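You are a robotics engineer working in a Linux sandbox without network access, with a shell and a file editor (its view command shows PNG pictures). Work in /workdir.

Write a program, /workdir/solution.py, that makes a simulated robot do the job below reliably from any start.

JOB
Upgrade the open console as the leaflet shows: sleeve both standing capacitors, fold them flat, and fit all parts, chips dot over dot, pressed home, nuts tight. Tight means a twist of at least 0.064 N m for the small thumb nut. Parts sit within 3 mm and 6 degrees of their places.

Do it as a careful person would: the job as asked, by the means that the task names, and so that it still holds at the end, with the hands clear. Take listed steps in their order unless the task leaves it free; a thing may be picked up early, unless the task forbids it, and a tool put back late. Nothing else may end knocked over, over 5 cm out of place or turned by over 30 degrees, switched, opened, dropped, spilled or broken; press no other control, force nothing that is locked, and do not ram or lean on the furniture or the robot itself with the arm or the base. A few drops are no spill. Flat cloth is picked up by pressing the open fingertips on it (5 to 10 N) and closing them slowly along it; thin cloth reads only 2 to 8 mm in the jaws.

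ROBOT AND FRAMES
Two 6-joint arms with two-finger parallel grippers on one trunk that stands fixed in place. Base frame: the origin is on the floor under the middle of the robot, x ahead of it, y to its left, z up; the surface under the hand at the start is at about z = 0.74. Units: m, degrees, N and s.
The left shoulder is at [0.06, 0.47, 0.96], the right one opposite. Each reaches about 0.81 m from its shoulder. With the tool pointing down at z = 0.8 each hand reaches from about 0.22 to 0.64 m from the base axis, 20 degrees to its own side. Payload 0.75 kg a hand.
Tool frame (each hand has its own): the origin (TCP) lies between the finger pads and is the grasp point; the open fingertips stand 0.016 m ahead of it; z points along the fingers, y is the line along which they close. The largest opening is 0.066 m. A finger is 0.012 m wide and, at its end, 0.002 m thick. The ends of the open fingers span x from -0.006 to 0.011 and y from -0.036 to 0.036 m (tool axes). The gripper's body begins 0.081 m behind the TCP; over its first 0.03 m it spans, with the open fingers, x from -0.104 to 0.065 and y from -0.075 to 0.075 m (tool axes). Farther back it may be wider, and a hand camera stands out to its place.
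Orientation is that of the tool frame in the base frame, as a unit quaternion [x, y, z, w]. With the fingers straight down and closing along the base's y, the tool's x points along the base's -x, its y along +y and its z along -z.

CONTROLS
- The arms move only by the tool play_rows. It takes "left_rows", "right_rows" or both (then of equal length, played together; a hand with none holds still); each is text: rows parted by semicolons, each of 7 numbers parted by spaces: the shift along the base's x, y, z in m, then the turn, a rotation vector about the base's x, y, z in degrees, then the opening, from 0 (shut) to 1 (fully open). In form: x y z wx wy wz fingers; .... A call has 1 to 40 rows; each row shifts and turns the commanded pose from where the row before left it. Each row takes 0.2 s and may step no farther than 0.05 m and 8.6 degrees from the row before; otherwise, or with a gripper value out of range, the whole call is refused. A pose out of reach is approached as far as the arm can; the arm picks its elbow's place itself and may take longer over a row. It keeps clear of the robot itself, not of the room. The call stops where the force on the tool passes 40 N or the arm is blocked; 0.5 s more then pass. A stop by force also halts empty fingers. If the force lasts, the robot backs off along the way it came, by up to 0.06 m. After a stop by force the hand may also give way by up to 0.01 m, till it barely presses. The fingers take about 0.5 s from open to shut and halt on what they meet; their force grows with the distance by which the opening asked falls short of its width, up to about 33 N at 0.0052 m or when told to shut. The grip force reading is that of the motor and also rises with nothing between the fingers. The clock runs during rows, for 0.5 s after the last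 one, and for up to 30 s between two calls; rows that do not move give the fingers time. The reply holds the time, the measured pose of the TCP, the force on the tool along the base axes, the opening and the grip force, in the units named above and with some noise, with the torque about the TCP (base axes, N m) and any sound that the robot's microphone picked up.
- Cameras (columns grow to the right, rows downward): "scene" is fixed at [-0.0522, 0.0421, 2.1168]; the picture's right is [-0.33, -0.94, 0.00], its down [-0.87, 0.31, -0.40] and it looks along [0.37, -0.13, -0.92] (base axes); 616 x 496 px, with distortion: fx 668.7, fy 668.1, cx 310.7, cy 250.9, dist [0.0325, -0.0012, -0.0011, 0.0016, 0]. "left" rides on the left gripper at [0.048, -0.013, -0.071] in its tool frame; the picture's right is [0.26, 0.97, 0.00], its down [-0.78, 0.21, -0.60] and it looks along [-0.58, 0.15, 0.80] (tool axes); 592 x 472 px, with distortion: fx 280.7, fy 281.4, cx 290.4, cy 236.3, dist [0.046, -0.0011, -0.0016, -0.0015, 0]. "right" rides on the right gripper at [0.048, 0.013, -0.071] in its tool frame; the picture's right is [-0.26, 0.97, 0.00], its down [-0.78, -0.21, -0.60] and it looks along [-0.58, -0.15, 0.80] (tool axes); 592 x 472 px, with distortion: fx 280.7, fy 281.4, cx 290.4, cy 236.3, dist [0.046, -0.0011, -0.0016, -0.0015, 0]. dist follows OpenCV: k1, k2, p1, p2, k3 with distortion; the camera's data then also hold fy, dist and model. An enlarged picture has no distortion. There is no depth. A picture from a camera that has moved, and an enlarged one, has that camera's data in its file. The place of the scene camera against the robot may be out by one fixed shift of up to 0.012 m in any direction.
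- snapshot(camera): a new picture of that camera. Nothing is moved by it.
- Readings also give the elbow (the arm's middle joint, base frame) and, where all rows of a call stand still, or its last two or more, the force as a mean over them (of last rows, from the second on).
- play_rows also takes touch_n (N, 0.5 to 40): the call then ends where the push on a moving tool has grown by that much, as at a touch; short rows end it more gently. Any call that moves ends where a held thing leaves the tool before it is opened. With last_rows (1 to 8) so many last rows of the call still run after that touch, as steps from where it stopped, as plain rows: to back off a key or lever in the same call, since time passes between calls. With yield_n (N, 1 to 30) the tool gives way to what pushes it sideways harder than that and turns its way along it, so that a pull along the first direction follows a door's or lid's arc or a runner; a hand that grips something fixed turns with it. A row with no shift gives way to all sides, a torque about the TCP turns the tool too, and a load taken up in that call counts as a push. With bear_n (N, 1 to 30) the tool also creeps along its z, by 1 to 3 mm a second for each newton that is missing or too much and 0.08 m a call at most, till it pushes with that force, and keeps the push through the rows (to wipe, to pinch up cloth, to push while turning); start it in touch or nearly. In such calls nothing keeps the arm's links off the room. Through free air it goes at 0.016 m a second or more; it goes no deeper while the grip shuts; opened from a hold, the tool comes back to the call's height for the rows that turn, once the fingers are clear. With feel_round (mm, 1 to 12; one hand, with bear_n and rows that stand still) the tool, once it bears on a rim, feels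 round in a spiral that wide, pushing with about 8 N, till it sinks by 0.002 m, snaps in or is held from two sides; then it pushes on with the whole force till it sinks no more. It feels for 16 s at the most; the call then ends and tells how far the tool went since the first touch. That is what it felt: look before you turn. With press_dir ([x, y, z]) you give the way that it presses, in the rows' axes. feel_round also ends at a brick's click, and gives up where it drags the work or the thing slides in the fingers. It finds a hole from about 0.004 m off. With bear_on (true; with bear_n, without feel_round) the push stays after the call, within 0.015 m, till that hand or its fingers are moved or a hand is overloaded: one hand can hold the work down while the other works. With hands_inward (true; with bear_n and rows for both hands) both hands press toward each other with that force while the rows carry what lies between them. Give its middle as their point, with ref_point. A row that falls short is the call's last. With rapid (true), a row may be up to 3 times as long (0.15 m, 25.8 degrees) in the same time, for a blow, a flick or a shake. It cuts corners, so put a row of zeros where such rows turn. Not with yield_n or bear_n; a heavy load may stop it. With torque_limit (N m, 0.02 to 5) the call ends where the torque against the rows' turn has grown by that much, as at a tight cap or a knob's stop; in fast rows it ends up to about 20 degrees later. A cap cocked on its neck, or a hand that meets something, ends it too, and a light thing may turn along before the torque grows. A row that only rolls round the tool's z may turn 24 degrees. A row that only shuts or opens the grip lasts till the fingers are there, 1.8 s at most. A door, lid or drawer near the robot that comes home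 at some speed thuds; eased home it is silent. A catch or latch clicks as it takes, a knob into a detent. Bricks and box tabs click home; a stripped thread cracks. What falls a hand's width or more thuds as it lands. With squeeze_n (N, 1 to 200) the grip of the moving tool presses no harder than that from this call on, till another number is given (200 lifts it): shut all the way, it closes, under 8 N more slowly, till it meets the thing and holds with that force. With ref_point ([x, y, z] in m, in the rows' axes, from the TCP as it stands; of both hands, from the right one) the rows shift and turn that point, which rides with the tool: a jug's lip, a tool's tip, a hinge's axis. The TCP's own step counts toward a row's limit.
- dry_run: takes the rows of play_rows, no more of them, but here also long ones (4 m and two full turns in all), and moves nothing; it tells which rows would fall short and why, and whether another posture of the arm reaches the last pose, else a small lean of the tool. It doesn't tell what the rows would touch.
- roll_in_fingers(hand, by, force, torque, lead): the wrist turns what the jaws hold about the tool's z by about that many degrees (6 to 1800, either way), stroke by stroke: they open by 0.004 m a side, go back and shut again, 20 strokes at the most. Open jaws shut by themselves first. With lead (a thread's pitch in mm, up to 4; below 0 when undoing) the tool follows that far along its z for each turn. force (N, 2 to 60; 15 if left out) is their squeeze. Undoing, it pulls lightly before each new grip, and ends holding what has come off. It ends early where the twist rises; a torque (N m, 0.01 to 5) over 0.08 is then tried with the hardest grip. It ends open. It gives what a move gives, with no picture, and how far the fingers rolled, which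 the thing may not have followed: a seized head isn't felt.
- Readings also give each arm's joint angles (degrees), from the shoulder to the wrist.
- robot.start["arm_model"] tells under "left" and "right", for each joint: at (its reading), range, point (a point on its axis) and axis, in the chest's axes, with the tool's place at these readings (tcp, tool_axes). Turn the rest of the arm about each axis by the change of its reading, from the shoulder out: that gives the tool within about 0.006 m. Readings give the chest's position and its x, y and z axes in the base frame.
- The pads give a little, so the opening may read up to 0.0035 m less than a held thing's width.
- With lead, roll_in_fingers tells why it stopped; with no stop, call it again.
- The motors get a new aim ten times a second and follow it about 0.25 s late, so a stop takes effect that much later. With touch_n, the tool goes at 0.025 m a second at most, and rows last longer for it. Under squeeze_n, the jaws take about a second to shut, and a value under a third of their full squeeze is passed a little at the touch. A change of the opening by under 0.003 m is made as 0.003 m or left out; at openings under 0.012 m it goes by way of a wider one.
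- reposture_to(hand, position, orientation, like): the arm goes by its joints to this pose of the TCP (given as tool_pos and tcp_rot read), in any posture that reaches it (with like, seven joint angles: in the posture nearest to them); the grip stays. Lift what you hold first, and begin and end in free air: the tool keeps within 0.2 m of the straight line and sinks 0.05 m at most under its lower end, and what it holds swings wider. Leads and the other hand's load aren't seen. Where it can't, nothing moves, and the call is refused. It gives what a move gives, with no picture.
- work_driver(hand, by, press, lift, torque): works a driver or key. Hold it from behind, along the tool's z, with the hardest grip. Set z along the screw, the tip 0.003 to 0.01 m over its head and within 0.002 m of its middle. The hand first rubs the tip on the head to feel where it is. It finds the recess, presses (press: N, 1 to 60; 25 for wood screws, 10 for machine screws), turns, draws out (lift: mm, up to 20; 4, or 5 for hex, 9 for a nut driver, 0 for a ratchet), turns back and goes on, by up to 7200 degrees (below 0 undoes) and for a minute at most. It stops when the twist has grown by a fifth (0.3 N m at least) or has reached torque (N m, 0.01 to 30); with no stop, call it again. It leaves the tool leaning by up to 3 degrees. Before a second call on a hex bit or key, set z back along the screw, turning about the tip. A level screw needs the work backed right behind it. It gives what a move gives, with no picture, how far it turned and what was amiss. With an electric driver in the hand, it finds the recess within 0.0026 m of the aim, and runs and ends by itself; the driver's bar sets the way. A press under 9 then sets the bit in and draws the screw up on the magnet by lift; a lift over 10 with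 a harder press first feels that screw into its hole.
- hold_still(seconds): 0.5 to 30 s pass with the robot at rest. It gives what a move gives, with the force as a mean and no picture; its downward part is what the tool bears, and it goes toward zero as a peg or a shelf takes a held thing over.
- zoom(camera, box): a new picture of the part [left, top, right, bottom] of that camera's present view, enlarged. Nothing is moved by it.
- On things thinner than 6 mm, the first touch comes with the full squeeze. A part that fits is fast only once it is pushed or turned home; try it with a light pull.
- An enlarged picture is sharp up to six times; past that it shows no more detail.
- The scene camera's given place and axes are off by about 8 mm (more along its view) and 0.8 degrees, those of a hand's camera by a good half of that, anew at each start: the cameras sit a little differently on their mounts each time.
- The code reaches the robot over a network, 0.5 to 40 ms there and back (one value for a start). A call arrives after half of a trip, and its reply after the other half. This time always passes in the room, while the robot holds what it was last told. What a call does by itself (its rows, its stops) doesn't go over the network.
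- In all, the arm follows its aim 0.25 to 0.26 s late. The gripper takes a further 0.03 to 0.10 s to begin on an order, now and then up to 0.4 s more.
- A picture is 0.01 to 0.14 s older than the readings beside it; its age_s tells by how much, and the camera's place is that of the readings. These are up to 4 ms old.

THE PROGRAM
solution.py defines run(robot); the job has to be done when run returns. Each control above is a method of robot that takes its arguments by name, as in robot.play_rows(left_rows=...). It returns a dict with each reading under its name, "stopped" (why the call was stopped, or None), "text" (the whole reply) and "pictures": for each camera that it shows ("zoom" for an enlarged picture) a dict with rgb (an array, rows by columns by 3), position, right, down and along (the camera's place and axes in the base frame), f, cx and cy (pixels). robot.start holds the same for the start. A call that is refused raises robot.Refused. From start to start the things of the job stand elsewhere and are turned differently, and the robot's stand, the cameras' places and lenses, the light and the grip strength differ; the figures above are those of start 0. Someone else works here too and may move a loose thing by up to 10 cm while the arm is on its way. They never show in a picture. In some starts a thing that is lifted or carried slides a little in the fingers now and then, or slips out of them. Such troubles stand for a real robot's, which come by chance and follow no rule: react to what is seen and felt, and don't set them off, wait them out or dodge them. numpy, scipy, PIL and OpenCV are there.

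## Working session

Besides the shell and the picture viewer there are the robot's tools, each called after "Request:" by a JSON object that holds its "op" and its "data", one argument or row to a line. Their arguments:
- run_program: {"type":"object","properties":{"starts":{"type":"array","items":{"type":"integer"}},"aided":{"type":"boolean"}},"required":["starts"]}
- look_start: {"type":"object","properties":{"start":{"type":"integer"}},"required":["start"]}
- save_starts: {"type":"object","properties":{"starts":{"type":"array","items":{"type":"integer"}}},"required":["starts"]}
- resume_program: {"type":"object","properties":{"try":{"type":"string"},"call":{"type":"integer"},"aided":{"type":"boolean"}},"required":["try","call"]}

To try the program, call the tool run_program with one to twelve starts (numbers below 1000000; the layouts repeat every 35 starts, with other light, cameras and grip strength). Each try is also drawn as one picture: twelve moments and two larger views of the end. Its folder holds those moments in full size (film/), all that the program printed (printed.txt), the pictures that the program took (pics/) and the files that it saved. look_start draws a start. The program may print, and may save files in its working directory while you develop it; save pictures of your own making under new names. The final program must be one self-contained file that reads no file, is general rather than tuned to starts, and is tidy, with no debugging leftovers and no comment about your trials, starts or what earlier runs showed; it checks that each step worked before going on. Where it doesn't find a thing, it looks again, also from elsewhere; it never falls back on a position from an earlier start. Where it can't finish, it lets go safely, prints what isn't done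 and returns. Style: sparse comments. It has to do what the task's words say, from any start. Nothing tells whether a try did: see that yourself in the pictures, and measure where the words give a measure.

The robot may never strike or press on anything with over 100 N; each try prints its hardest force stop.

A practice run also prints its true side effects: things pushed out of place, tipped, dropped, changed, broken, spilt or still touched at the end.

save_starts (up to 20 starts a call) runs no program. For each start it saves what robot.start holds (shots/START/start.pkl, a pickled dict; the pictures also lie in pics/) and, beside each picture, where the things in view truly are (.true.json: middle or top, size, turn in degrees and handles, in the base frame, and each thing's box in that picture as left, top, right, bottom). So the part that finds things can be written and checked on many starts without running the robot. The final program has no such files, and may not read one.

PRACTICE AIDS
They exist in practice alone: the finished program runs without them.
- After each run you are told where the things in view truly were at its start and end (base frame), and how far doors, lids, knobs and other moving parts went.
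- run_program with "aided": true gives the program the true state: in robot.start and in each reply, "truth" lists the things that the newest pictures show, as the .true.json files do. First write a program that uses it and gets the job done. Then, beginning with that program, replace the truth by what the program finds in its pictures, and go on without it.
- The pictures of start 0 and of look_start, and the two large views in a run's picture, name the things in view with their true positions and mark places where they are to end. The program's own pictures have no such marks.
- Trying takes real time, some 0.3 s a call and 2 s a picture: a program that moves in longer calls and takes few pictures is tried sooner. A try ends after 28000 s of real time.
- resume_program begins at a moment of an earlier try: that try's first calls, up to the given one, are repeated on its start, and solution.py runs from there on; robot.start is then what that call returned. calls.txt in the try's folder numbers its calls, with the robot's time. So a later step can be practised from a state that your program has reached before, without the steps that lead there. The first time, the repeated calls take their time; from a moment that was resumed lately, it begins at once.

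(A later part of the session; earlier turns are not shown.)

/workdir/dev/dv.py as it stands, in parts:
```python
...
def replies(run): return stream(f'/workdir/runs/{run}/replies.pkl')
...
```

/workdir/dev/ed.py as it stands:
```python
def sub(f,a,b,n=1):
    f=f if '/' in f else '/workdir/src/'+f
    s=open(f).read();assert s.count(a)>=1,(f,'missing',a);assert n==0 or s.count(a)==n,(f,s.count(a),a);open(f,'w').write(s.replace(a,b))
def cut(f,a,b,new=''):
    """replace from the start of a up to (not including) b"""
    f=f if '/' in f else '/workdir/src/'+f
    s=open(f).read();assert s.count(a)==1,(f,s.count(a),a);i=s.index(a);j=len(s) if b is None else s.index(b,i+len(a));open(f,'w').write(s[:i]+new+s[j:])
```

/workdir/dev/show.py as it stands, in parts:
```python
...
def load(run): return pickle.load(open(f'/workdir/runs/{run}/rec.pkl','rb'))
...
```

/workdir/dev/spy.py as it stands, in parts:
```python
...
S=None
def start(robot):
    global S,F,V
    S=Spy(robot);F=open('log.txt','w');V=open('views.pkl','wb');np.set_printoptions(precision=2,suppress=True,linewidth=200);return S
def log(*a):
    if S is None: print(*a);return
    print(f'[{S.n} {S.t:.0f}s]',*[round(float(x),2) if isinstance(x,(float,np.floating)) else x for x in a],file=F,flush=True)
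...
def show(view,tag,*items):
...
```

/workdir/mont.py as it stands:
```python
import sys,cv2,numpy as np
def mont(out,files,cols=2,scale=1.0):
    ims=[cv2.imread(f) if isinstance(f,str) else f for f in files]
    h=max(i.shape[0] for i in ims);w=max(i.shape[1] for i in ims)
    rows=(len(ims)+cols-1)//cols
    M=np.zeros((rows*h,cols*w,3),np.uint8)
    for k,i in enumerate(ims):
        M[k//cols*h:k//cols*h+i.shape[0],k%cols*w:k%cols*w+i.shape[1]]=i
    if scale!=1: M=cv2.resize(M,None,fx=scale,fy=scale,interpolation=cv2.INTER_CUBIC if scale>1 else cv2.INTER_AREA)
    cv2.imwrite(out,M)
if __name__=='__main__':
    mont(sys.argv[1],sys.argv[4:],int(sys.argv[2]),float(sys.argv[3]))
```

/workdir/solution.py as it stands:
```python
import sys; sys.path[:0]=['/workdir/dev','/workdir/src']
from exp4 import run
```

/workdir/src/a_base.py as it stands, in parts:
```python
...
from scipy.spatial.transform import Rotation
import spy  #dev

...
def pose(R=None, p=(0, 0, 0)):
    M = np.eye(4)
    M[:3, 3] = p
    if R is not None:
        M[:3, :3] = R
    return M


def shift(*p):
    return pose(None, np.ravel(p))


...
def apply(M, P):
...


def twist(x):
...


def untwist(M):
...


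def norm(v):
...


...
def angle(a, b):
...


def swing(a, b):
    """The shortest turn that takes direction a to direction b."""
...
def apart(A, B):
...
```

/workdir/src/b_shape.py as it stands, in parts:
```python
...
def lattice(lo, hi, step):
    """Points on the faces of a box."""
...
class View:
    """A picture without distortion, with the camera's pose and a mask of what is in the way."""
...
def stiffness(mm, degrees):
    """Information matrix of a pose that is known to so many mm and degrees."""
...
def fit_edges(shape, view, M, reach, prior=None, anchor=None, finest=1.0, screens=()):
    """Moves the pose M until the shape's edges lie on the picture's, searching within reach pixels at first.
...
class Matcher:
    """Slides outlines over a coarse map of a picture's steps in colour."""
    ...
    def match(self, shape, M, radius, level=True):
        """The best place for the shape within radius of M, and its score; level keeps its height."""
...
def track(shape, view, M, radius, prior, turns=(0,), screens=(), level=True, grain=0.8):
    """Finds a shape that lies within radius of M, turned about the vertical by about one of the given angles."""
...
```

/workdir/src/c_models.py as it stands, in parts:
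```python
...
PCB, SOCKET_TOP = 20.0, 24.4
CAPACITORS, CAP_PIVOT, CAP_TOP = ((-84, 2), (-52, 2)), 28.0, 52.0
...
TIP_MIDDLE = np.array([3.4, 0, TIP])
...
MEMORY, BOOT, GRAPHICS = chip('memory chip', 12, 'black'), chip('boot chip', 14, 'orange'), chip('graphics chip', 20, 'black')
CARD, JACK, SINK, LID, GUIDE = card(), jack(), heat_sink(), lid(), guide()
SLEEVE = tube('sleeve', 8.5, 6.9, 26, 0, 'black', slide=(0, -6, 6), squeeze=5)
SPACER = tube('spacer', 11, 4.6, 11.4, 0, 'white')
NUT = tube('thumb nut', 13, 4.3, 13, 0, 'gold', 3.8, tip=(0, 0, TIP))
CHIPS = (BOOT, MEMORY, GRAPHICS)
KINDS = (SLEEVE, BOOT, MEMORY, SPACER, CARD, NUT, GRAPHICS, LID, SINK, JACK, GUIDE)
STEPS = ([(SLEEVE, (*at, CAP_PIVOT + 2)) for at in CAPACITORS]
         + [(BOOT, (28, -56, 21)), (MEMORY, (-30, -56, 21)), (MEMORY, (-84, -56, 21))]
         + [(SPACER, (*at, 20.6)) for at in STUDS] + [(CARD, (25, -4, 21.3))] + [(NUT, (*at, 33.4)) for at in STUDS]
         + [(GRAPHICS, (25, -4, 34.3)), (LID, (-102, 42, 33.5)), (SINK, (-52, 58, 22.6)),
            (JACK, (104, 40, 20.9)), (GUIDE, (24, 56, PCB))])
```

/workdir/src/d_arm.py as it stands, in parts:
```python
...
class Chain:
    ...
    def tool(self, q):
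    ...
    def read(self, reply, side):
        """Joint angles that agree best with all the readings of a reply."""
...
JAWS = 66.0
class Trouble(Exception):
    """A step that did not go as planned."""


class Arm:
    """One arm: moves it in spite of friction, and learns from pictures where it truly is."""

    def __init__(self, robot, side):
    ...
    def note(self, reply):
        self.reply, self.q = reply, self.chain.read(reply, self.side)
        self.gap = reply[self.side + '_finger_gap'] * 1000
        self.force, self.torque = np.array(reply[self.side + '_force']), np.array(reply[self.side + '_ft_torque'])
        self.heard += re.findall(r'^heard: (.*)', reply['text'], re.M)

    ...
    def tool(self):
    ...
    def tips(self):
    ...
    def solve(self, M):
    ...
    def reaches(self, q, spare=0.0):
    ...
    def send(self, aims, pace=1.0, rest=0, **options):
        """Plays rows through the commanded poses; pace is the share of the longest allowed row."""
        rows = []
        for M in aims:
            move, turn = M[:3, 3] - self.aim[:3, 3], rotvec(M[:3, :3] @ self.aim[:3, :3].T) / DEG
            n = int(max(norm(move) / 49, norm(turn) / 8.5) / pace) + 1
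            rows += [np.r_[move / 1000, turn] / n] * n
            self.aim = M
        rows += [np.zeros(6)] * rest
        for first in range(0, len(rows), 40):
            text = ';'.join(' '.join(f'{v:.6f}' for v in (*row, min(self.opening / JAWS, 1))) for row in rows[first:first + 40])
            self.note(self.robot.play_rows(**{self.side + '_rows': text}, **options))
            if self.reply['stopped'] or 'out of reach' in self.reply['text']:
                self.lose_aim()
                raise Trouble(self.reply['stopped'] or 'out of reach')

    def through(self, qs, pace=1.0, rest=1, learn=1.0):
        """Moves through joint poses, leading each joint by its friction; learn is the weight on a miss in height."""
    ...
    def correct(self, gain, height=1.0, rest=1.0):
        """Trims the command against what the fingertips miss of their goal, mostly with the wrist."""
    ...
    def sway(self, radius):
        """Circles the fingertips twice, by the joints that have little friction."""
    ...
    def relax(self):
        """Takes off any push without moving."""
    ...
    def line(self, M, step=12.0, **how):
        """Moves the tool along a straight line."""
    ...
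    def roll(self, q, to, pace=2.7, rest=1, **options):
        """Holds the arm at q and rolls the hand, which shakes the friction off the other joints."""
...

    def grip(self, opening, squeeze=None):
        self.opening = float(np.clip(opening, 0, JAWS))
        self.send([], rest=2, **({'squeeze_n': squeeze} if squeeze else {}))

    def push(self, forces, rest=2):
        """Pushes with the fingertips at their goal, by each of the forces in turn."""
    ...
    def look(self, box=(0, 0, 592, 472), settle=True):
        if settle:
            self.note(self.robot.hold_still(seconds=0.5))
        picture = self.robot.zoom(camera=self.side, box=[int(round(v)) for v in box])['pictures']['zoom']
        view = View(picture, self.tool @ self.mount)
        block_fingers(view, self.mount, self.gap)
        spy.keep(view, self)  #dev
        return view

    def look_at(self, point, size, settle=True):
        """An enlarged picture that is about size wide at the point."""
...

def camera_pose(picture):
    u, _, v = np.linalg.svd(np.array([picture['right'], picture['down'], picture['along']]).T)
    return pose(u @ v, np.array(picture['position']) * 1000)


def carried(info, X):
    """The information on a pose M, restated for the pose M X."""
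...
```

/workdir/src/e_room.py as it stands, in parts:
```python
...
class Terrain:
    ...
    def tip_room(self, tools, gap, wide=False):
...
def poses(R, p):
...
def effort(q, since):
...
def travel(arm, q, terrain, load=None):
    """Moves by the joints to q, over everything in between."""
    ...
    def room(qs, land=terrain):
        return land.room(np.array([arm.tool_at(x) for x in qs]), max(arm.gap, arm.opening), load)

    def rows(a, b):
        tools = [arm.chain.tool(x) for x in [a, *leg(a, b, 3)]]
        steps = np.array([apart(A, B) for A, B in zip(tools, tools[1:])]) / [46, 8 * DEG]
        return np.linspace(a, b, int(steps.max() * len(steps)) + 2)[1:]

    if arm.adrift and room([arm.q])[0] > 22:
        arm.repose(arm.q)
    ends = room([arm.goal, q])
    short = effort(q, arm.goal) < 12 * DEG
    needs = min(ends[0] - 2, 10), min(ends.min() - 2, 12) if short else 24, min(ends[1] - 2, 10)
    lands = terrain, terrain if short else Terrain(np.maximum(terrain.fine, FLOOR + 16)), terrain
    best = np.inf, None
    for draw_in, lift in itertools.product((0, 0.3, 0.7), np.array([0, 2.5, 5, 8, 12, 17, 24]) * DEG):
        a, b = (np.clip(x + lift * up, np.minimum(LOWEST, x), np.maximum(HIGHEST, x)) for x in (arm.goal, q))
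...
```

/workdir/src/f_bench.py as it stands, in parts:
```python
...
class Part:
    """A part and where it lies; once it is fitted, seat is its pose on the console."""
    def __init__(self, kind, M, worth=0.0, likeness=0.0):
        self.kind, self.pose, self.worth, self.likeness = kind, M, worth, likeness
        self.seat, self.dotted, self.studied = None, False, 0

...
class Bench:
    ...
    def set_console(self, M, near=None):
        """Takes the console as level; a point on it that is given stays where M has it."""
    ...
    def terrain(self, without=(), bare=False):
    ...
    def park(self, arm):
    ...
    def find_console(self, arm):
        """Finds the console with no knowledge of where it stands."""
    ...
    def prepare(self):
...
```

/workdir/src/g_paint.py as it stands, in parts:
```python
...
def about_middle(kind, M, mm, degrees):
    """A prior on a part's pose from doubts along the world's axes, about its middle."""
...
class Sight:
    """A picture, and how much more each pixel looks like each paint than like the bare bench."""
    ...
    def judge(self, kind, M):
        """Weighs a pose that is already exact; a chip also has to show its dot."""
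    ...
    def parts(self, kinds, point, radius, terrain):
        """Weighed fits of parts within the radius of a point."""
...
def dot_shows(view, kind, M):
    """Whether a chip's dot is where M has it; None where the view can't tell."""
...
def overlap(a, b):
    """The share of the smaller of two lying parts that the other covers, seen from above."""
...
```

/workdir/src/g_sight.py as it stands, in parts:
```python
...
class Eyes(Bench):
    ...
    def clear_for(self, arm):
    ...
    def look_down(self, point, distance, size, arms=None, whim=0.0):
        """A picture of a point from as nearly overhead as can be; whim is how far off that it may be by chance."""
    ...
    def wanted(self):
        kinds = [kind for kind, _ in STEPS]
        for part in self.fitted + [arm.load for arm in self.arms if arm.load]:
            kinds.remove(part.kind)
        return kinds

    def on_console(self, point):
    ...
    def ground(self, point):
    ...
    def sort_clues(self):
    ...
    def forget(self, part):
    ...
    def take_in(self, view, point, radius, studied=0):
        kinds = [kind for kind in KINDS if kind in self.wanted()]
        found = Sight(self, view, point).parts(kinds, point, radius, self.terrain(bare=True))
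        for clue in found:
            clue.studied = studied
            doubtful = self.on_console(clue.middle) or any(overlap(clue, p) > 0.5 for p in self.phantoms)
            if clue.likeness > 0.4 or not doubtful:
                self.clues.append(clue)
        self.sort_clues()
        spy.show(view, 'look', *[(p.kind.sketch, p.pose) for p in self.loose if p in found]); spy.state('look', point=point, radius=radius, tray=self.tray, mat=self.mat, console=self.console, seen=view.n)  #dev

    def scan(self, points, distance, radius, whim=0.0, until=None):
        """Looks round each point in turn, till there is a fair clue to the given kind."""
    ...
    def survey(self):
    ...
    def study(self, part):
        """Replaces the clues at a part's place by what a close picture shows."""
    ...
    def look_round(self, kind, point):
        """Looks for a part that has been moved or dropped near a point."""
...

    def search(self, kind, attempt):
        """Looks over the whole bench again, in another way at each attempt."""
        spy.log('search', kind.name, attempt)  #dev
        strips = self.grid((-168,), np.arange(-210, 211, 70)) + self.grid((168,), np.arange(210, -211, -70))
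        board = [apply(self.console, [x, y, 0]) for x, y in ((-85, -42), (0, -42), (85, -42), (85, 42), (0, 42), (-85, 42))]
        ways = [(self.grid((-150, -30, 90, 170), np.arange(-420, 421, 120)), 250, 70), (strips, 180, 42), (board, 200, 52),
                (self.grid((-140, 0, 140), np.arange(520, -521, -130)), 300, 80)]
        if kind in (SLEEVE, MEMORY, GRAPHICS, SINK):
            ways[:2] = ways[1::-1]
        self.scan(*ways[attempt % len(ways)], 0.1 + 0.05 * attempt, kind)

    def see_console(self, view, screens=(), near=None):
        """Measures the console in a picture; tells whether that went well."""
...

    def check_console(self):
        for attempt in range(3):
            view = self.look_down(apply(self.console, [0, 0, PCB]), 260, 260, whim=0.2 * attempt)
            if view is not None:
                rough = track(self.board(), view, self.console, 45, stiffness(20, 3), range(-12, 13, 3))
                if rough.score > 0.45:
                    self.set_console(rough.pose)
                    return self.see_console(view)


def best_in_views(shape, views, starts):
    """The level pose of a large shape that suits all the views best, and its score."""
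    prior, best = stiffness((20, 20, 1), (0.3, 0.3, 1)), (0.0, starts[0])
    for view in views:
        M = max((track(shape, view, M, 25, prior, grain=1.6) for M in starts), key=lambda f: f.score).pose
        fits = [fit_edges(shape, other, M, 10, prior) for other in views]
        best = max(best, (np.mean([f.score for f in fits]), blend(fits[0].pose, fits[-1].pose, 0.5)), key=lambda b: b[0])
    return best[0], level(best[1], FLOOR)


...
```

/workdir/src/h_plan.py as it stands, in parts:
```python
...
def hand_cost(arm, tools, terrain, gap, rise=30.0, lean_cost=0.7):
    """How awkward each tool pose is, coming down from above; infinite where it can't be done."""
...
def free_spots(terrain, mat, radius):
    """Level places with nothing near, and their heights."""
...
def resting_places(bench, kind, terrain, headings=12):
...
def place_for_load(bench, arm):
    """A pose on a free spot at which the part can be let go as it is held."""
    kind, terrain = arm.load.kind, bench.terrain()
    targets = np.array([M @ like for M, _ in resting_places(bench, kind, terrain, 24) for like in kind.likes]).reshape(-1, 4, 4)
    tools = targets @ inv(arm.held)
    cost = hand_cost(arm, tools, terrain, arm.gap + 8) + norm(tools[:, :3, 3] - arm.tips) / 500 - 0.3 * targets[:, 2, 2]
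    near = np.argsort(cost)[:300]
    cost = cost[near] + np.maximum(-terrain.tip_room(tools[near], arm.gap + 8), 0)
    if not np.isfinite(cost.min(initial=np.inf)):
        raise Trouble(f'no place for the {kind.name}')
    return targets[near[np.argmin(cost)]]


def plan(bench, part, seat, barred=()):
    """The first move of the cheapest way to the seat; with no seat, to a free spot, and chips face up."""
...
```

```bash
cd /workdir; cat > src/i_hands.py <<'E'
from h_plan import *


# ---------------------------------------------------------------- picking and placing

def about_tips(M):
    return shift(TIP_MIDDLE) @ M @ shift(-TIP_MIDDLE)


SLIDES = [about_tips(pose(rot(EY, turn * DEG), (x, 0, z))) for turn in (-20, -10, 0, 10, 20) for x in (-3, 0, 3) for z in (-3, 0, 3, 6)]


def leans(part):
    ups = np.array([(rest @ like)[2, :3] for rest in part.kind.rests for like in part.kind.likes])
    return part.kind in (CARD, JACK) or angle(ups, part.pose[2, :3]).min() > 4 * DEG


def descend(arm, M, rises, tolerance=0.7):
    """Comes down to M by way of the given heights, trimming the aim at each; returns the last miss."""
    for rise in rises:
        goal = shift(0, 0, rise) @ M
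        for _ in range(3):
            arm.line(goal, learn=0.0)
            miss = arm.tips - apply(goal, TIP_MIDDLE)
            spy.log('descend', rise, miss)  #dev
            if norm(miss[:2]) < tolerance + 0.12 * max(rise, 0) or rise < 2:
                break
        if rise > 2:
            arm.correct(0.55, rest=0)
    return miss


def feel_in(arm, tool_at, start, rest, sways=2):
    """Lowers the tool till it bears, and feels round if that is above rest; tool_at gives its pose for a height."""
    def height():
        return arm.tips[2] - apply(tool_at(0), TIP_MIDDLE)[2]

    descend(arm, tool_at(start - 2.5), (2.5,), 0.2)
    aim, pushed, tries = start, 0.0, 0
    while height() > rest - 4 and aim > rest - 12:
        before = height()
        if pushed < 3.8:
            step = 2 if before > start - 8 or before < rest + 4 or pushed else 4
            aim -= step
            arm.line(tool_at(aim), learn=None if pushed or before < rest + 3 else 0.0)
            fall = before - height()
            pushed = 0.0 if fall > 0.6 * step and (not pushed or fall > 2) else max(pushed + step - fall, 0)
            spy.log('feel', aim, arm.tips - apply(tool_at(0), TIP_MIDDLE), pushed, arm.force[2])  #dev
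        elif before < rest + 1.4 or tries == sways:
            break
        else:
            tries += 1
            arm.correct(1.0, height=0)
            arm.sway(1 + tries)
            pushed = max(pushed - before + height(), 0)
            spy.log('sway', tries, aim, arm.tips - apply(tool_at(0), TIP_MIDDLE))  #dev
    return height()


def see_held(arm, view):
    """Measures how the load sits in the fingers, also where it has slid."""
    shape, matcher = arm.load.kind.shape, Matcher(view, 0.35 * view.f / 90)

    def fitted(held, anchor, loose):
        prior = carried(stiffness((loose, 0.3, 0.8 * loose), (1, 4 * loose, 1.5)), shift(-TIP_MIDDLE) @ anchor)
        M = matcher.match(shape, arm.tool @ held, 2, False)[1]
        return fit_edges(shape, view, M, 0.8 * view.f / 90, prior, arm.tool @ anchor)

    if arm.gap < 2.5:
        raise Trouble(f'the {arm.load.kind.name} has slipped out')
    fit = fitted(arm.held, arm.taken, 1)
    if fit.score < 0.8:
        slid = max((S @ arm.held for S in SLIDES), key=lambda held: matcher.match(shape, arm.tool @ held, 2, False)[0])
        other = fitted(slid, slid, 2)
        if other.score > max(fit.score + 0.08, 0.4):
            spy.log('slid', fit.score, other.score, untwist(shift(-TIP_MIDDLE) @ inv(arm.tool) @ other.pose @ inv(arm.taken) @ shift(TIP_MIDDLE)) / [1, 1, 1, DEG, DEG, DEG])  #dev
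            fit, arm.taken = other, inv(arm.tool) @ other.pose
    spy.log('held', fit.score, fit.seen, untwist(shift(-TIP_MIDDLE) @ inv(arm.tool) @ fit.pose @ inv(arm.taken) @ shift(TIP_MIDDLE)) / [1, 1, 1, DEG, DEG, DEG], arm.gap)  #dev
    if fit.score > 0.35:
        arm.held = inv(arm.tool) @ fit.pose
    return fit


class Hands(Eyes):
    """Takes loose parts up and puts them down; doubted is a part that has to be looked at again."""

    def __init__(self, robot):
        super().__init__(robot)
        self.barred, self.doubted = [], None

    def confirm(self, arm, part):
        """Makes sure from close by that a part lies as it is thought to."""
        kind, point, tilt = part.kind, self.ground(part.middle), 4 if leans(part) else 1.2
        view = arm.look_at(part.middle, 2 * kind.radius + 44)
        fit = track(kind.shape, view, part.pose, 9, about_middle(kind, part.pose, (6, 6, 1.2), (tilt, tilt, 4)), (-6, 0, 6), grain=0.4)
        sight = Sight(self, view, point)
        own = sight.judge(kind, fit.pose)
        rivals = [p for p in sight.parts(self.kinds(), point, 12, self.terrain(bare=True)) if overlap(p, own) > 0.3]
        beaten = any(p.worth > 1.15 * own.worth + 20 for p in rivals) or dot_shows(view, kind, fit.pose) is False
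        spy.log('confirm', kind.name, fit.score, untwist(inv(part.pose) @ fit.pose) / [1, 1, 1, DEG, DEG, DEG], 'own', own.worth, own.likeness, [(p.kind.name, round(p.worth)) for p in rivals], beaten); spy.show(view, 'confirm', (kind.shape, fit.pose))  #dev
        if (own.likeness < 0.1 and fit.score < 0.62) or (beaten and part.studied < 2):
            raise Trouble(f'the {kind.name} does not lie as it seemed to')
        part.pose = fit.pose

    def pick(self, part, move):
        arm, kind = move.arm, part.kind
        self.clear_for(arm)
        self.doubted, part.pose = part, part.pose @ move.like
        arm.opening = min(move.width + 26, JAWS)
        travel(arm, arm.solve(shift(0, 0, 30) @ part.pose @ move.hold), self.terrain())
        self.confirm(arm, part)
        rise = np.clip(part.top + 7 - apply(part.pose @ move.hold, TIP_MIDDLE)[2], 9, 24)
        arm.line(shift(0, 0, rise) @ part.pose @ move.hold)
        view = arm.look_at(part.middle, 2 * kind.radius + 10)
        fit = track(kind.shape, view, part.pose, 3, about_middle(kind, part.pose, (2, 2, 0.8), (1, 1, 2)), grain=0.4)
        spy.log('refit', kind.name, fit.score, untwist(inv(part.pose) @ fit.pose) / [1, 1, 1, DEG, DEG, DEG]); spy.show(view, 'refit', (kind.shape, fit.pose))  #dev
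        if fit.score < 0.2 and part.studied < 2:
            raise Trouble(f'the {kind.name} has gone')
        part.pose, arm.opening = fit.pose, move.openings[0]
        grasp = part.pose @ move.hold
        self.barred.append((arm.side, grasp))
        room = self.terrain([part]).tip_room(grasp[None], arm.opening)[0]
        depth = -max(room, 0) - 1.5 if room < 1.3 else 0
        miss = descend(arm, grasp, (rise - 3, 3, depth), 0.25 * (arm.opening - move.width))
        if miss[2] > 1.2 - depth:
            arm.line(shift(0, 0, depth - min(miss[2], 3)) @ grasp, learn=None)
        spy.log('at grasp', room, arm.tips - apply(grasp, TIP_MIDDLE))  #dev
        held = inv(arm.tool) @ part.pose
        middle, across = apply(held, kind.middle), held[:3, move.axis] * np.sign(held[1, move.axis])
        arm.held = arm.taken = shift(middle * [1, 0, 1]) @ pose(swing(across, EY)) @ shift(-middle) @ held
        arm.grip(0, kind.squeeze, 5)
        spy.log('gripped', arm.gap, move.width, arm.reply[arm.side + '_gripper_force'])  #dev
        if abs(arm.gap - move.width + 0.4) > 2.6:
            if arm.gap < 1.5 and sum(apart(tool, grasp)[0] < 30 for _, tool in self.barred) > 1:
                self.phantoms.append(part)
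            arm.grip(move.openings[0])
            raise Trouble(f'the {kind.name} was not caught')
        arm.load, self.doubted = part, None
        self.forget(part)
        arm.rise(28)

    def hover(self, arm, M):
        """Carries the load to a pose in the air and sees how it sits in the fingers."""
        kind = arm.load.kind
        travel(arm, arm.solve(M @ inv(arm.held)), self.terrain(), apply(arm.held, lattice(kind.outer.min(0), kind.outer.max(0), 12)))
        view = arm.look_at(apply(arm.tool @ arm.held, kind.middle), 2 * kind.radius + 16)
        fit = see_held(arm, view)
        spy.show(view, 'held', (kind.shape, fit.pose))  #dev
        return fit

    def let_go(self, arm, opening):
        part, arm.load = arm.load, None
        part.pose, self.doubted = arm.tool @ arm.held, part
        arm.relax()
        arm.grip(opening, rest=4)
        arm.rise(np.clip(part.top + 14 - arm.tips[2], 18, 36))
        arm.grip(opening + 22)
        return part

    def set_down(self, arm, target, opening):
        self.hover(arm, shift(0, 0, 24) @ target)
        descend(arm, target @ inv(arm.held), (10, 3, -1.5), 2)
        part = self.let_go(arm, opening)
        sure = part.kind not in CHIPS or part.dotted
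        laid = Part(part.kind, shift((part.middle - apply(target, part.kind.middle)) * [1, 1, 0]) @ target, part.worth, 0.6 if sure else 0.3)
        laid.dotted, self.doubted = part.dotted, None
        self.clues = [c for c in self.clues if overlap(c, laid) < 0.2] + [laid]
        self.sort_clues()

    def move_aside(self, part):
        move = plan(self, part, None, self.barred)
        self.pick(part, move)
        self.set_down(move.arm, move.target, move.openings[1])

    def hand_at(self, point, across, tilts=range(-32, 33, 8), gap=0.0):
        """The arm and the pose that best bring the fingertips to a point, closing along a level line."""
        R = np.array([rot(np.cross(across, EZ), tilt * DEG) @ rot(across, lean * DEG) @ np.c_[np.cross(EZ, y), y, -EZ]
                      for y in (across, -across) for tilt in tilts for lean in range(-40, 41, 8)])
        tools, land = poses(R, point - R @ TIP_MIDDLE), self.terrain()
        costs = np.array([hand_cost(arm, tools, land, gap, lean_cost=1.5) + 0.1 * effort(np.nan_to_num(arm.solve(tools)), arm.goal)
                          for arm in self.arms])
        if not np.isfinite(costs.min()):
            raise Trouble('out of reach')
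        side, k = np.unravel_index(np.argmin(costs), costs.shape)
        self.clear_for(self.arms[side])
        return self.arms[side], tools[k]

    def recover(self):
        """Brings the hands up and empty after a mishap, and looks at what it may have changed."""
        jolted = any(arm.adrift for arm in self.arms)
        for arm in self.arms:
            if arm.load and arm.gap < 2.5:
                self.doubted, arm.load = Part(arm.load.kind, arm.tool @ arm.held), None
                self.sort_clues()
            if self.terrain().tip_room(arm.tool[None], arm.gap, True)[0] < 24 + 20 * bool(arm.load):
                arm.opening = 0 if arm.load else arm.gap + 4
                arm.relax()
                arm.rise(36)
            if arm.load:
                self.set_down(arm, place_for_load(self, arm), arm.gap + 8)
        if jolted:
            self.check_console()
        part, self.doubted = self.doubted, None
        if part:
            self.recheck(part)
E
cat > src/j_job.py <<'E'
from i_hands import *


# ---------------------------------------------------------------- the job

# Heights over its seat: where a part first meets the console, where it stops unforced, and below which it is in.
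ENTRIES = {SLEEVE: (30, 0, 12), SPACER: (19, 0, 9), CARD: (9, 1, 3.2), NUT: (6, 4, 5.4), LID: (9, 1, 4.5), SINK: (17, 0, 6),
           JACK: (7, 1, 3.5), GUIDE: (15, 0, 7), **dict.fromkeys(CHIPS, (4, 1, 3.1))}
SNAPPING = (*CHIPS, CARD, LID, JACK)
RESTS_ON = {CARD: SPACER, NUT: CARD, GRAPHICS: CARD}
STROKE, NUT_RUN, TIGHT = 150 * DEG, 1600 * DEG, 0.15


class Job(Hands):
    def __init__(self, robot):
        super().__init__(robot)
        self.seated, self.troubled, self.searches, self.console_goal = {}, False, 0, None

    def locate(self, kind):
        """The likeliest loose part of a kind; if there is none, searches once more and returns None."""
        for _ in range(8):
            part = max((p for p in self.loose if p.kind is kind), key=lambda p: p.likeness, default=None)
            if part is None:
                break
            unsure = kind in CHIPS and part.pose[2, 2] > 0.7 and not part.dotted
            if part.studied > 1 or (part.likeness > (0.55, 0.3)[part.studied] and not unsure):
                return part
            self.study(part)
        self.searches += 1
        card = next((p for p in self.loose if p.kind is CARD), None)
        if self.searches > 7:
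            raise Hopeless(f'no {kind.name} was found')
        if self.searches == 2 and card:
            place = card.middle
            self.move_aside(card)
            self.scan([place], 220, 70)
        else:
            self.phantoms = self.phantoms if self.searches < 5 else []
            self.search(kind, self.searches - 1 - bool(card and self.searches > 2))

    def see_both(self, arm, seat):
        """Measures the load and the console in one picture; returns the load's shift from its seat."""
        kind = arm.load.kind
        middle = apply(seat, kind.middle)
        view = arm.look_at(apply(self.console, middle), 130)
        held = see_held(arm, view)
        board = self.see_console(view, [(kind.shape, held.pose)], middle)
        spy.show(view, 'both', (self.board(), board.pose if board else self.console), (kind.shape, held.pose))  #dev
        if board is None:
            arm.adrift = True
            raise Trouble('the console is not where it was')
        return apply(inv(self.console) @ arm.tool @ arm.held, kind.middle) - middle

    def offer(self, arm, seat, aside):
        """Lines the load up over its seat and lowers it in; returns the height at which it stays."""
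        kind = arm.load.kind
        entry, rest, inside = ENTRIES[kind]

        def tool_at(height):
            return self.console @ shift(*aside, height) @ seat @ inv(arm.held)

        if self.hover(arm, self.console @ shift(0, 0, entry + 16) @ seat).score < 0.25:
            raise Trouble(f'the {kind.name} has turned in the fingers')
        for height in (entry + 9, entry + 5):
            self.see_both(arm, seat)
            if self.terrain().tip_room(tool_at(rest)[None], arm.gap)[0] < -2.5:
                raise Trouble(f'the {kind.name} has slid too far')
            arm.line(tool_at(height))
        left = feel_in(arm, tool_at, entry + 2.5, rest)
        spy.log('left', kind.name, left)  #dev
        if kind is NUT and left < inside + 0.5:
            arm.relax()
            arm.roll(arm.solve(shift(0, 0, -2) @ arm.tool), STROKE)
            arm.relax()
            arm.rise(5)
        elif left > inside or kind in SNAPPING:
            return left
        off = self.see_both(arm, seat)
        spy.log('seen at', off)  #dev
        return off[2] if norm(off[:2]) < 2.5 else entry

    def place(self, n):
        """Brings a part to the seat of step n, or at least a move nearer to it."""
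        kind, at = STEPS[n]
        part = self.locate(kind)
        if part is None:
            return
        move = plan(self, part, None if kind in CHIPS and not part.dotted and part.studied < 3 else self.console @ shift(at), self.barred)
        arm, seat = move.arm, inv(self.console) @ move.target
        self.pick(part, move)
        if not move.final:
            return self.set_down(arm, move.target, move.openings[1])
        if kind is NUT:
            q = arm.solve(move.target @ NUT.likes @ inv(arm.held))
            seat = seat @ NUT.likes[np.argmin(np.where(arm.reaches(q), np.abs(q[:, 5] + 0.85 * STROKE), 9))]
        entry, _, inside = ENTRIES[kind]
        arm.heard = []
        for attempt in range(5):
            left = self.offer(arm, seat, self.random.normal(0, 0.5, 2) * (attempt > 1))
            if left < inside or (kind in SNAPPING and 'snap' in arm.heard):
                break
            arm.relax()
            arm.rise(max(entry + 12 - left, 8))
        else:
            raise Trouble(f'the {kind.name} does not go in')
        part.seat, part.turned, part.presses, self.seated[n] = shift(at), 1.85 * STROKE, 0, part
        self.fitted.append(part)
        try:
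            if kind in SNAPPING:
                arm.grip(0, 200)
                part.fast = press(arm, (10, 18, 24))
        finally:
            self.let_go(arm, move.openings[1])
            self.doubted, part.pose = None, self.console @ part.seat
        if not part.fast and kind is not NUT:
            part.fast = self.in_place(n, arm) and kind not in SNAPPING

    def in_place(self, n, arm=None):
        """Tells whether the part of step n is in its seat; if not, it counts as loose again."""
        part = self.seated[n]
        kind, middle = part.kind, apply(part.seat, part.kind.middle)
        self.fitted.remove(part)
        try:
            for attempt in range(3):
                point, size = apply(self.console, middle), kind.radius + 100
                view = arm.look_at(point, size) if arm and not attempt else self.look_down(point, 170, size, whim=0.25 * attempt)
                if view is None:
                    continue
                self.see_console(view, [(kind.shape, self.console @ part.seat)], middle)
                M = self.console @ part.seat
                fit = track(kind.shape, view, shift(0, 0, 2 * (kind is NUT)) @ M, 4, about_middle(kind, M, (3, 3, 1.2), 2), grain=0.4)
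                off = apply(fit.pose, kind.middle) - apply(M, kind.middle)
                spy.log('in place', kind.name, fit.score, off, apart(fit.pose, M)[1] / DEG); spy.show(view, 'seat', (self.board(), self.console), (kind.shape, fit.pose))  #dev
                if fit.score > 0.45 and norm(off[:2]) < 2.2 and off[2] < (5 if kind in (NUT, SLEEVE) else 2.8):
                    return True
        finally:
            self.fitted.append(part)
        self.fitted.remove(self.seated.pop(n))
        self.recheck(Part(kind, self.console @ part.seat))
        return False

    def press_top(self, n):
        """Presses a part home with the shut fingertips."""
        part = self.seated[n]
        spot = apply(part.seat, [0, 0, part.kind.outer[:, 2].max()])
        arm, M = self.hand_at(apply(self.console, spot) + EZ, self.console[:3, int(part.kind in (LID, JACK))])
        R = M[:3, :3]
        tip = TIP_MIDDLE + 4.5 * np.clip(-R[2, 0] / 0.06, -1, 1) * EX

        def tool_at(height):
            return pose(R, apply(self.console, spot + height * EZ) - R @ tip)

        arm.opening, arm.heard = 34, []
        travel(arm, arm.solve(tool_at(24)), self.terrain())
        self.see_console(arm.look_at(apply(self.console, spot), 120), near=spot)
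        arm.grip(0, 200)
        descend(arm, tool_at(0), (10,), 1)
        feel_in(arm, tool_at, 5, 0, 0)
        part.fast, part.presses = press(arm, (12, 20, 27 + 3 * min(part.presses, 1))), part.presses + 1
        arm.relax()
        arm.rise(24)
        arm.grip(45)
        part.fast = part.fast or (self.in_place(n, arm) and part.presses > 2)

    def tighten(self, n):
        """Runs a nut down its stud stroke by stroke, at last slowly and with the hardest grip."""
        nut = self.seated[n]
        foot = nut.seat[:3, 3]
        arm, M = self.hand_at(apply(self.console, foot + 5 * EZ), self.console[:3, 0])
        R = arm.tool_at(np.r_[arm.solve(M)[:5], -STROKE])[:3, :3]

        def tool_at(height):
            return pose(R, apply(self.console, foot + height * EZ) - R @ [1, 0, TIP])

        arm.opening = 26
        travel(arm, arm.solve(tool_at(28)), self.terrain())
        self.see_console(arm.look_at(apply(self.console, foot), 110), near=foot)
        descend(arm, tool_at(5), (14,))
        try:
            while not nut.fast:
                slowly = nut.turned > NUT_RUN
                descend(arm, tool_at(5), (3, 0))
                arm.grip(0, 200 if slowly else 15, 4)
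                spy.log('stroke', nut.turned / DEG, apply(inv(self.console) @ arm.tool, [0, 0, TIP]) - foot, arm.gap)  #dev
                if abs(arm.gap - 13) > 2.2 or nut.turned > 2.6 * NUT_RUN:
                    break
                q = arm.solve(tool_at(5))
                for to in np.linspace(-STROKE, STROKE, 26)[1:] if slowly else [STROKE]:
                    arm.roll(q, to, rest=3 if slowly else 1)
                    if slowly and arm.twist() > TIGHT and arm.twist(True) > TIGHT - 0.02:
                        nut.fast = True
                        break
                nut.turned += 2 * STROKE
                if not nut.fast:
                    arm.grip(26)
                    arm.roll(arm.solve(tool_at(8)), -STROKE)
                    arm.correct(0.6)
                    view = arm.look_at(apply(self.console, foot), 100)
                    self.see_console(view, near=foot)
                    spy.show(view, 'nut', (self.board(), self.console))  #dev
        finally:
            arm.grip(24, rest=3)
        arm.relax()
        arm.rise(26)
        if not nut.fast and self.in_place(n, arm):
            nut.turned = min(nut.turned, 2 * NUT_RUN)

    def fit(self, n):
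        if n not in self.seated:
            self.place(n)
        elif STEPS[n][0] is NUT:
            self.tighten(n)
        elif STEPS[n][0] in SNAPPING:
            self.press_top(n)
        else:
            self.seated[n].fast = self.in_place(n) or False
        return n in self.seated and self.seated[n].fast

    def fold(self, k):
        """Pushes a sleeved capacitor over along its arc with the shut fingers."""
        sleeve = self.seated[k]

        def pivot(degrees):
            return pose(rot(EX, degrees * DEG), (*CAPACITORS[k], CAP_PIVOT))

        def tool_at(degrees, clear):
            return pose(R, apply(self.console @ pivot(degrees), [0, 4.3 + clear, 18]) - R @ TIP_MIDDLE)

        middle = apply(pivot(45), [0, 5, 18])
        arm, M = self.hand_at(apply(self.console, middle), self.console[:3, 1])
        R, arm.opening = M[:3, :3], 30
        travel(arm, arm.solve(shift(0, 0, 30) @ tool_at(0, 13)), self.terrain())
        self.see_console(arm.look_at(apply(self.console, middle), 130), near=middle)
        arm.opening = 0
        descend(arm, tool_at(0, 13), (14, 0), 1.5)
        arm.through(arm.solve(np.array([tool_at(a, 2 - a / 45) for a in range(0, 91, 6)])), learn=None)
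        arm.line(tool_at(90, -5), learn=None)
        spy.log('folded', arm.tips - apply(tool_at(90, 0), TIP_MIDDLE), arm.force, arm.heard)  #dev
        arm.line(tool_at(90, 34), learn=None)
        self.folded[k], sleeve.seat = True, pivot(90) @ shift(0, 0, 2)
        arm.grip(50)
        view = arm.look_at(apply(self.console, middle), 110)
        self.see_console(view, near=middle)
        fits = [track(SLEEVE.shape, view, self.console @ pivot(a) @ shift(0, 0, 2), 1.5, stiffness((1, 1, 2.5), 1), grain=0.4) for a in (90, 75, 60, 40, 20, 0)]
        spy.log('fold', np.array([f.score for f in fits]), untwist(inv(self.console @ sleeve.seat) @ fits[0].pose)); spy.show(view, 'fold', (self.board(), self.console), (SLEEVE.shape, fits[0].pose))  #dev
        if fits[0].score < max(0.4, *[f.score - 0.03 for f in fits]):
            self.folded[k], sleeve.seat = False, pivot(0) @ shift(0, 0, 2)
        self.set_console(self.console, middle)
        return self.folded[k]

    def farthest_seat(self, M):
        shoulders = np.array([arm.chain.shoulder for arm in self.arms])
        return max(norm((apply(M, at) - shoulders)[:, :2]).min() + 65 * (kind is NUT) for kind, at in STEPS)

    def draw_console(self):
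        """Draws the console a little nearer by its video socket where a seat is at the end of the arms' reach."""
        if self.farthest_seat(self.console) < 680:
            return True
        if self.console_goal is None:
            steps = [shift(x, y, 0) for x in range(-32, 1, 2) for y in range(-24, 25, 2) if np.hypot(x, y) < 34.5]
            self.console_goal = min(steps, key=lambda S: max(self.farthest_seat(S @ self.console), 672) + 0.05 * norm(S[:3, 3])) @ self.console
        way = (self.console_goal - self.console)[:3, 3] * [1, 1, 0]
        if norm(way) < 5:
            return True
        for part in self.loose:
            if np.any(np.all(np.abs(apply(inv(self.console_goal) @ part.pose, part.kind.skin)[:, :2]) < [140, 96], 1)):
                self.move_aside(part)
                return False
        spot = np.array([25, -4, PCB + 1])
        arm, M = self.hand_at(apply(self.console, spot), self.console[:3, 1], (0,), 30)
        arm.opening = 30
        travel(arm, arm.solve(shift(0, 0, 30) @ M), self.terrain())
        self.see_console(arm.look_at(apply(self.console, spot), 130), near=spot)
        M = shift(apply(self.console, spot) - apply(M, TIP_MIDDLE)) @ M
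        descend(arm, M, (12, 4, -1))
        try:
            arm.grip(0, 200, 4)
            spy.log('drag', way, arm.gap, arm.tips - apply(M, TIP_MIDDLE))  #dev
            if abs(arm.gap - 19) < 3:
                arm.line(shift(way) @ M, 4, learn=None)
                spy.log('dragged', arm.tips - apply(M, TIP_MIDDLE), arm.force)  #dev
                arm.relax()
                self.set_console(shift((arm.tips - apply(M, TIP_MIDDLE)) * [1, 1, 0]) @ self.console)
        finally:
            arm.grip(30, rest=3)
        arm.rise(34)
        if self.see_console(arm.look_at(apply(self.console, spot), 130)) is None:
            self.check_console()
        return False

    def persist(self, step, *args, attempts=18):
        """Repeats a step till it tells that it is done."""
        self.barred, self.searches = [], 0
        for _ in range(attempts):
            try:
                if self.troubled:
                    self.recover()
                self.troubled = False
                if step(*args):
                    return True
            except Trouble as trouble:
                spy.log('TROUBLE', trouble)  #dev
                self.troubled = True
                if isinstance(trouble, Hopeless):
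                    break
        return False

    def done(self, n):
        return n in self.seated and self.seated[n].fast

    def work(self):
        self.prepare()
        self.survey()
        self.persist(self.draw_console, attempts=8)
        for n, (kind, _) in enumerate(STEPS):
            if all(self.done(m) for m, (other, _) in enumerate(STEPS) if other is RESTS_ON.get(kind)):
                self.persist(self.fit, n)
                spy.log('STEP', n, kind.name, self.done(n))  #dev
            for k in (0, 1) if n == 1 else ():
                if self.done(k):
                    self.persist(self.fold, k, attempts=4)
        for n, (kind, _) in enumerate(STEPS):
            if kind in (SINK, GUIDE) and self.done(n):
                self.seated[n].fast = False
                self.persist(self.fit, n)

    def withdraw(self):
        for arm in self.arms:
            self.park(arm)
        return True

    def left_to_do(self):
        return ([f'fit the {kind.name}' for n, (kind, _) in enumerate(STEPS) if not self.done(n)]
                + ['fold a capacitor' for folded in self.folded if not folded])


def press(arm, forces):
    """Pushes down ever harder till something snaps home."""
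    arm.relax()
    for force in forces:
        if 'snap' not in arm.heard:
            arm.push([[0, 0, -force]], rest=3)
            spy.log('press', force, arm.tips - apply(arm.tool_at(arm.goal), TIP_MIDDLE), arm.force, arm.heard)  #dev
    return 'snap' in arm.heard


def run(robot):
    robot = spy.start(robot)  #dev
    job = Job(robot)
    try:
        job.work()
    except Exception as error:
        print('Stopped:', error)
        spy.crash()  #dev
        job.troubled = True
    job.persist(job.withdraw, attempts=4)
    undone = job.left_to_do()
    print('Not done: ' + ', '.join(undone) if undone else 'The console is upgraded.')
    spy.log('END', undone, spy.cpu())  #dev
E
cat >> dev/spy.py <<'E'
def crash():
    import traceback;log('CRASH',traceback.format_exc())
def cpu():
    import resource;return f'cpu {time.process_time():.0f} s, {resource.getrusage(0).ru_maxrss//1024} MB'
E
cd dev; python3 - <<'E'
from ed import *
sub('d_arm.py','''    def grip(self, opening, squeeze=None):
        self.opening = float(np.clip(opening, 0, JAWS))
        self.send([], rest=2, **({'squeeze_n': squeeze} if squeeze else {}))
''','''    def twist(self, anew=False):
        """The torque with which the hand turns clockwise about the fingers."""
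        if anew:
            self.send([], rest=4)
        spy.log('twist', self.q[5] / DEG, -self.torque @ self.chain.tool(self.q)[:3, 2], (self.goal - self.q)[5] / DEG, self.gap)  #dev
        return -self.torque @ self.chain.tool(self.q)[:3, 2]

    def grip(self, opening, squeeze=None, rest=2):
        self.opening = float(np.clip(opening, 0, JAWS))
        self.send([], rest=rest, **({'squeeze_n': squeeze} if squeeze else {}))
''')
sub('d_arm.py','''    """A step that did not go as planned."""
''','''    """A step that did not go as planned."""


class Hopeless(Trouble):
    """A step that is not worth another try."""
''')
sub('d_arm.py',"min(self.opening / JAWS, 1)","np.clip(self.opening / JAWS, 0, 1)")
sub('d_arm.py','''        picture = self.robot.zoom(camera=self.side, box=[int(round(v)) for v in box])['pictures']['zoom']
        view = View(picture, self.tool @ self.mount)''','''        reply = self.robot.zoom(camera=self.side, box=[int(round(v)) for v in box])
        self.heard += sounds(reply)
        view = View(reply['pictures']['zoom'], self.tool @ self.mount)''')
sub('d_arm.py',"self.heard += re.findall(r'^heard: (.*)', reply['text'], re.M)","self.heard += sounds(reply)")
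sub('d_arm.py','''def camera_pose(picture):''','''def sounds(reply):
    return re.findall(r'\\w+', ' '.join(re.findall(r'^heard: (.*)', reply['text'], re.M)))


def camera_pose(picture):''')
sub('e_room.py','''    if arm.adrift and room''','''    if not arm.reaches(q, -3.5 * DEG):
        raise Trouble('out of reach')
    if arm.adrift and room''')
sub('f_bench.py',"self.seat, self.dotted, self.studied = None, False, 0","self.seat, self.dotted, self.fast, self.studied, self.presses, self.turned = None, False, False, 0, 0, 0.0")
sub('j_job.py',"part.seat, part.turned, part.presses, self.seated[n] = shift(at), 1.85 * STROKE, 0, part","part.seat, self.seated[n] = shift(at), part")
sub('j_job.py',"150 * DEG, 1600 * DEG, 0.15","150 * DEG, 1300 * DEG, 0.15")
sub('j_job.py',"nut.turned > 2.6 * NUT_RUN","nut.turned > 3 * NUT_RUN")
sub('j_job.py',"            self.seated[n].fast = self.in_place(n) or False\n        return n in self.seated and self.seated[n].fast","            part = self.seated[n]\n            part.fast = self.in_place(n)\n        return self.done(n)")
sub('g_sight.py','''        for part in self.fitted + [arm.load for arm in self.arms if arm.load]:
            kinds.remove(part.kind)
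        return kinds
''','''        for part in {*self.fitted, *[arm.load for arm in self.arms if arm.load]}:
            kinds.remove(part.kind)
        return kinds

    def kinds(self):
        return [kind for kind in KINDS if kind in self.wanted()]
''')
sub('g_sight.py','''        kinds = [kind for kind in KINDS if kind in self.wanted()]
        found = Sight(self, view, point).parts(kinds, point''','''        found = Sight(self, view, point).parts(self.kinds(), point''')
sub('g_sight.py','''    def search(self, kind, attempt):''','''    def recheck(self, part):
        self.study(part)
        if not any(p.kind is part.kind and p.likeness > 0.2 and norm((p.middle - part.middle)[:2]) < 30 for p in self.loose):
            self.look_round(part.kind, part.middle)

    def search(self, kind, attempt):''')
cut('g_sight.py','    def check_console(self):','\n\ndef best_in_views','''    def check_console(self):
        """Finds the console again after it may have been moved."""
        for attempt in range(4):
            view = self.look_down(apply(self.console, [0, 0, PCB]), 260, 260, whim=0.2 * attempt)
            if view is not None:
                rough = track(self.board(), view, self.console, 45, stiffness(20, 3), range(-12, 13, 3))
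                if rough.score > 0.45:
                    self.set_console(rough.pose)
                    return self.see_console(view)
            if attempt == 1:
                self.clear_for(self.arms[0])
                self.set_console(self.find_console(self.arms[0])[1].pose)
''')
sub('h_plan.py','''    targets = np.array([M @ like for M, _ in resting_places(bench, kind, terrain, 24) for like in kind.likes]).reshape(-1, 4, 4)
    tools = targets @ inv(arm.held)
    cost = hand_cost(arm, tools, terrain, arm.gap + 8) + norm(tools[:, :3, 3] - arm.tips) / 500 - 0.3 * targets[:, 2, 2]
    near = np.argsort(cost)[:300]''','''    targets = [M @ like for M, _ in resting_places(bench, kind, terrain, 24) for like in kind.likes]
    odd, R = len(targets), (arm.tool @ arm.held)[:3, :3]
    targets += [pose(R, spot - R @ kind.middle * [1, 1, 0] - EZ * np.min(kind.outer @ R[2]))
                for spot in free_spots(terrain, bench.mat, kind.radius)]
    targets = np.reshape(targets, (-1, 4, 4))
    tools = targets @ inv(arm.held)
    cost = hand_cost(arm, tools, terrain, arm.gap + 8) + norm(tools[:, :3, 3] - arm.tips) / 500 - 0.3 * targets[:, 2, 2]
    cost[odd:] += 4
    near = np.argsort(cost)[:300]''')
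E
cd ..; cat > build.py <<'E'
"""python3 build.py dev|final"""
import sys,glob,re,shutil,time,os
mode=sys.argv[1];out=[]
for f in sorted(glob.glob('/workdir/src/?_*.py')):
    t=open(f).read()
    t=re.sub(r'^from [a-z]_\w+ import \*\n+','',t,flags=re.M)
    if mode=='final': t=''.join(l for l in t.splitlines(True) if not l.rstrip().endswith('#dev'))
    else: t=t.replace('import spy  #dev',"import sys; sys.path[:0] = ['/workdir/dev', '/workdir/src']; import spy")
    out.append(t.strip('\n'))
head=open('/workdir/src/head.txt').read()
open('/workdir/solution.py','w').write(head+'\n\n\n'.join(out)+'\n')
os.makedirs('/workdir/old/builds',exist_ok=True);shutil.copy('/workdir/solution.py',time.strftime(f'/workdir/old/builds/%d_%H%M_{mode}.py'))
E
cat > src/head.txt <<'E'
"""Upgrades the open console: finds the parts with the hand cameras and fits them in the leaflet's order."""
E
python3 build.py dev; python3 -c "
import ast,sys;ast.parse(open('solution.py').read());import solution;print('ok')"; python3 -m pyflakes solution.py 2>&1 | head; wc solution.py
```

```text
ok
python3.13: No module named pyflakes
  2536  16750 129523 solution.py
```

```bash
cd /workdir/dev; python3 - <<'E'
from ed import *
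sub('j_job.py','''            except Trouble as trouble:
                spy.log('TROUBLE', trouble)  #dev
                self.troubled = True
                if isinstance(trouble, Hopeless):
                    break''','''            except Exception as trouble:
                spy.log('TROUBLE', trouble) if isinstance(trouble, Trouble) else spy.crash()  #dev
                if not isinstance(trouble, Trouble) and self.troubled is None: self.troubled = True; break  #dev
                self.troubled = True
                if isinstance(trouble, Hopeless):
                    break''')
sub('j_job.py',"                if not isinstance(trouble, Trouble) and self.troubled is None: self.troubled = True; break  #dev\n","                if not isinstance(trouble, Trouble) and _ > 2: self.troubled = True; break  #dev\n")
E
cat > lint.py <<'E'
import ast,builtins,symtable,collections
src=open('/workdir/solution.py').read();tree=ast.parse(src)
top=collections.Counter()
for n in tree.body:
    if isinstance(n,(ast.FunctionDef,ast.ClassDef)): top[n.name]+=1
    elif isinstance(n,(ast.Import,ast.ImportFrom)):
        for a in n.names: top[a.asname or a.name]+=1
    elif isinstance(n,ast.Assign):
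        for t in n.targets:
            for x in ast.walk(t):
                if isinstance(x,ast.Name) and isinstance(x.ctx,ast.Store): top[x.id]+=1
print('dups',[k for k,v in top.items() if v>1])
used=set()
def walk(t):
    for s in t.get_symbols():
        if s.is_global() and s.is_referenced():
            used.add(s.get_name())
            if s.get_name() not in top and not hasattr(builtins,s.get_name()): print('undefined',s.get_name(),'in',t.get_name())
    for c in t.get_children(): walk(c)
walk(symtable.symtable(src,'s','exec'))
print('unused',[k for k in top if k not in used and k!='run'])
attrs={n.attr for n in ast.walk(tree) if isinstance(n,ast.Attribute) and isinstance(n.ctx,ast.Load)}
defs={n.attr for n in ast.walk(tree) if isinstance(n,ast.Attribute) and isinstance(n.ctx,ast.Store)}|{f.name for c in ast.walk(tree) if isinstance(c,ast.ClassDef) for f in c.body if isinstance(f,ast.FunctionDef)}
print('unread attrs',[d for d in defs if d not in attrs and d[:2]!='__'])
print('unknown self/arm attrs',{n.attr for n in ast.walk(tree) if isinstance(n,ast.Attribute) and isinstance(n.value,ast.Name) and n.value.id in('self','arm','part','kind','move','bench','view') and n.attr not in defs})
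print('longest line',max(len(l) for l in src.split('\n') if not l.endswith('#dev')))
E
cd ..; python3 build.py dev; python3 dev/lint.py; grep -h "^heard" -r runs/011_start84/printed.txt | head -3; python3 - <<'E'
import sys;sys.path[:0]=['/workdir/dev']
from dv import *
import collections
c=collections.Counter()
for r in('011_start84','011_start113','010_start78','009_start181'):
    for n,name,kw,d in replies(r):
        for l in d['text'].split('\n'):
            if 'heard' in l: c[name,l]+=1
print(c)
E
```

```text
dups []
undefined y in top
undefined x in top
undefined z in top
undefined at in top
undefined turn in top
undefined self in top
unused ['about_tips']
unread attrs []
unknown self/arm attrs {'ORIGIN', 'WAYS', 'n', 'SIZE'}
longest line 160
Counter({('play_rows', 'heard: snap'): 7})
```

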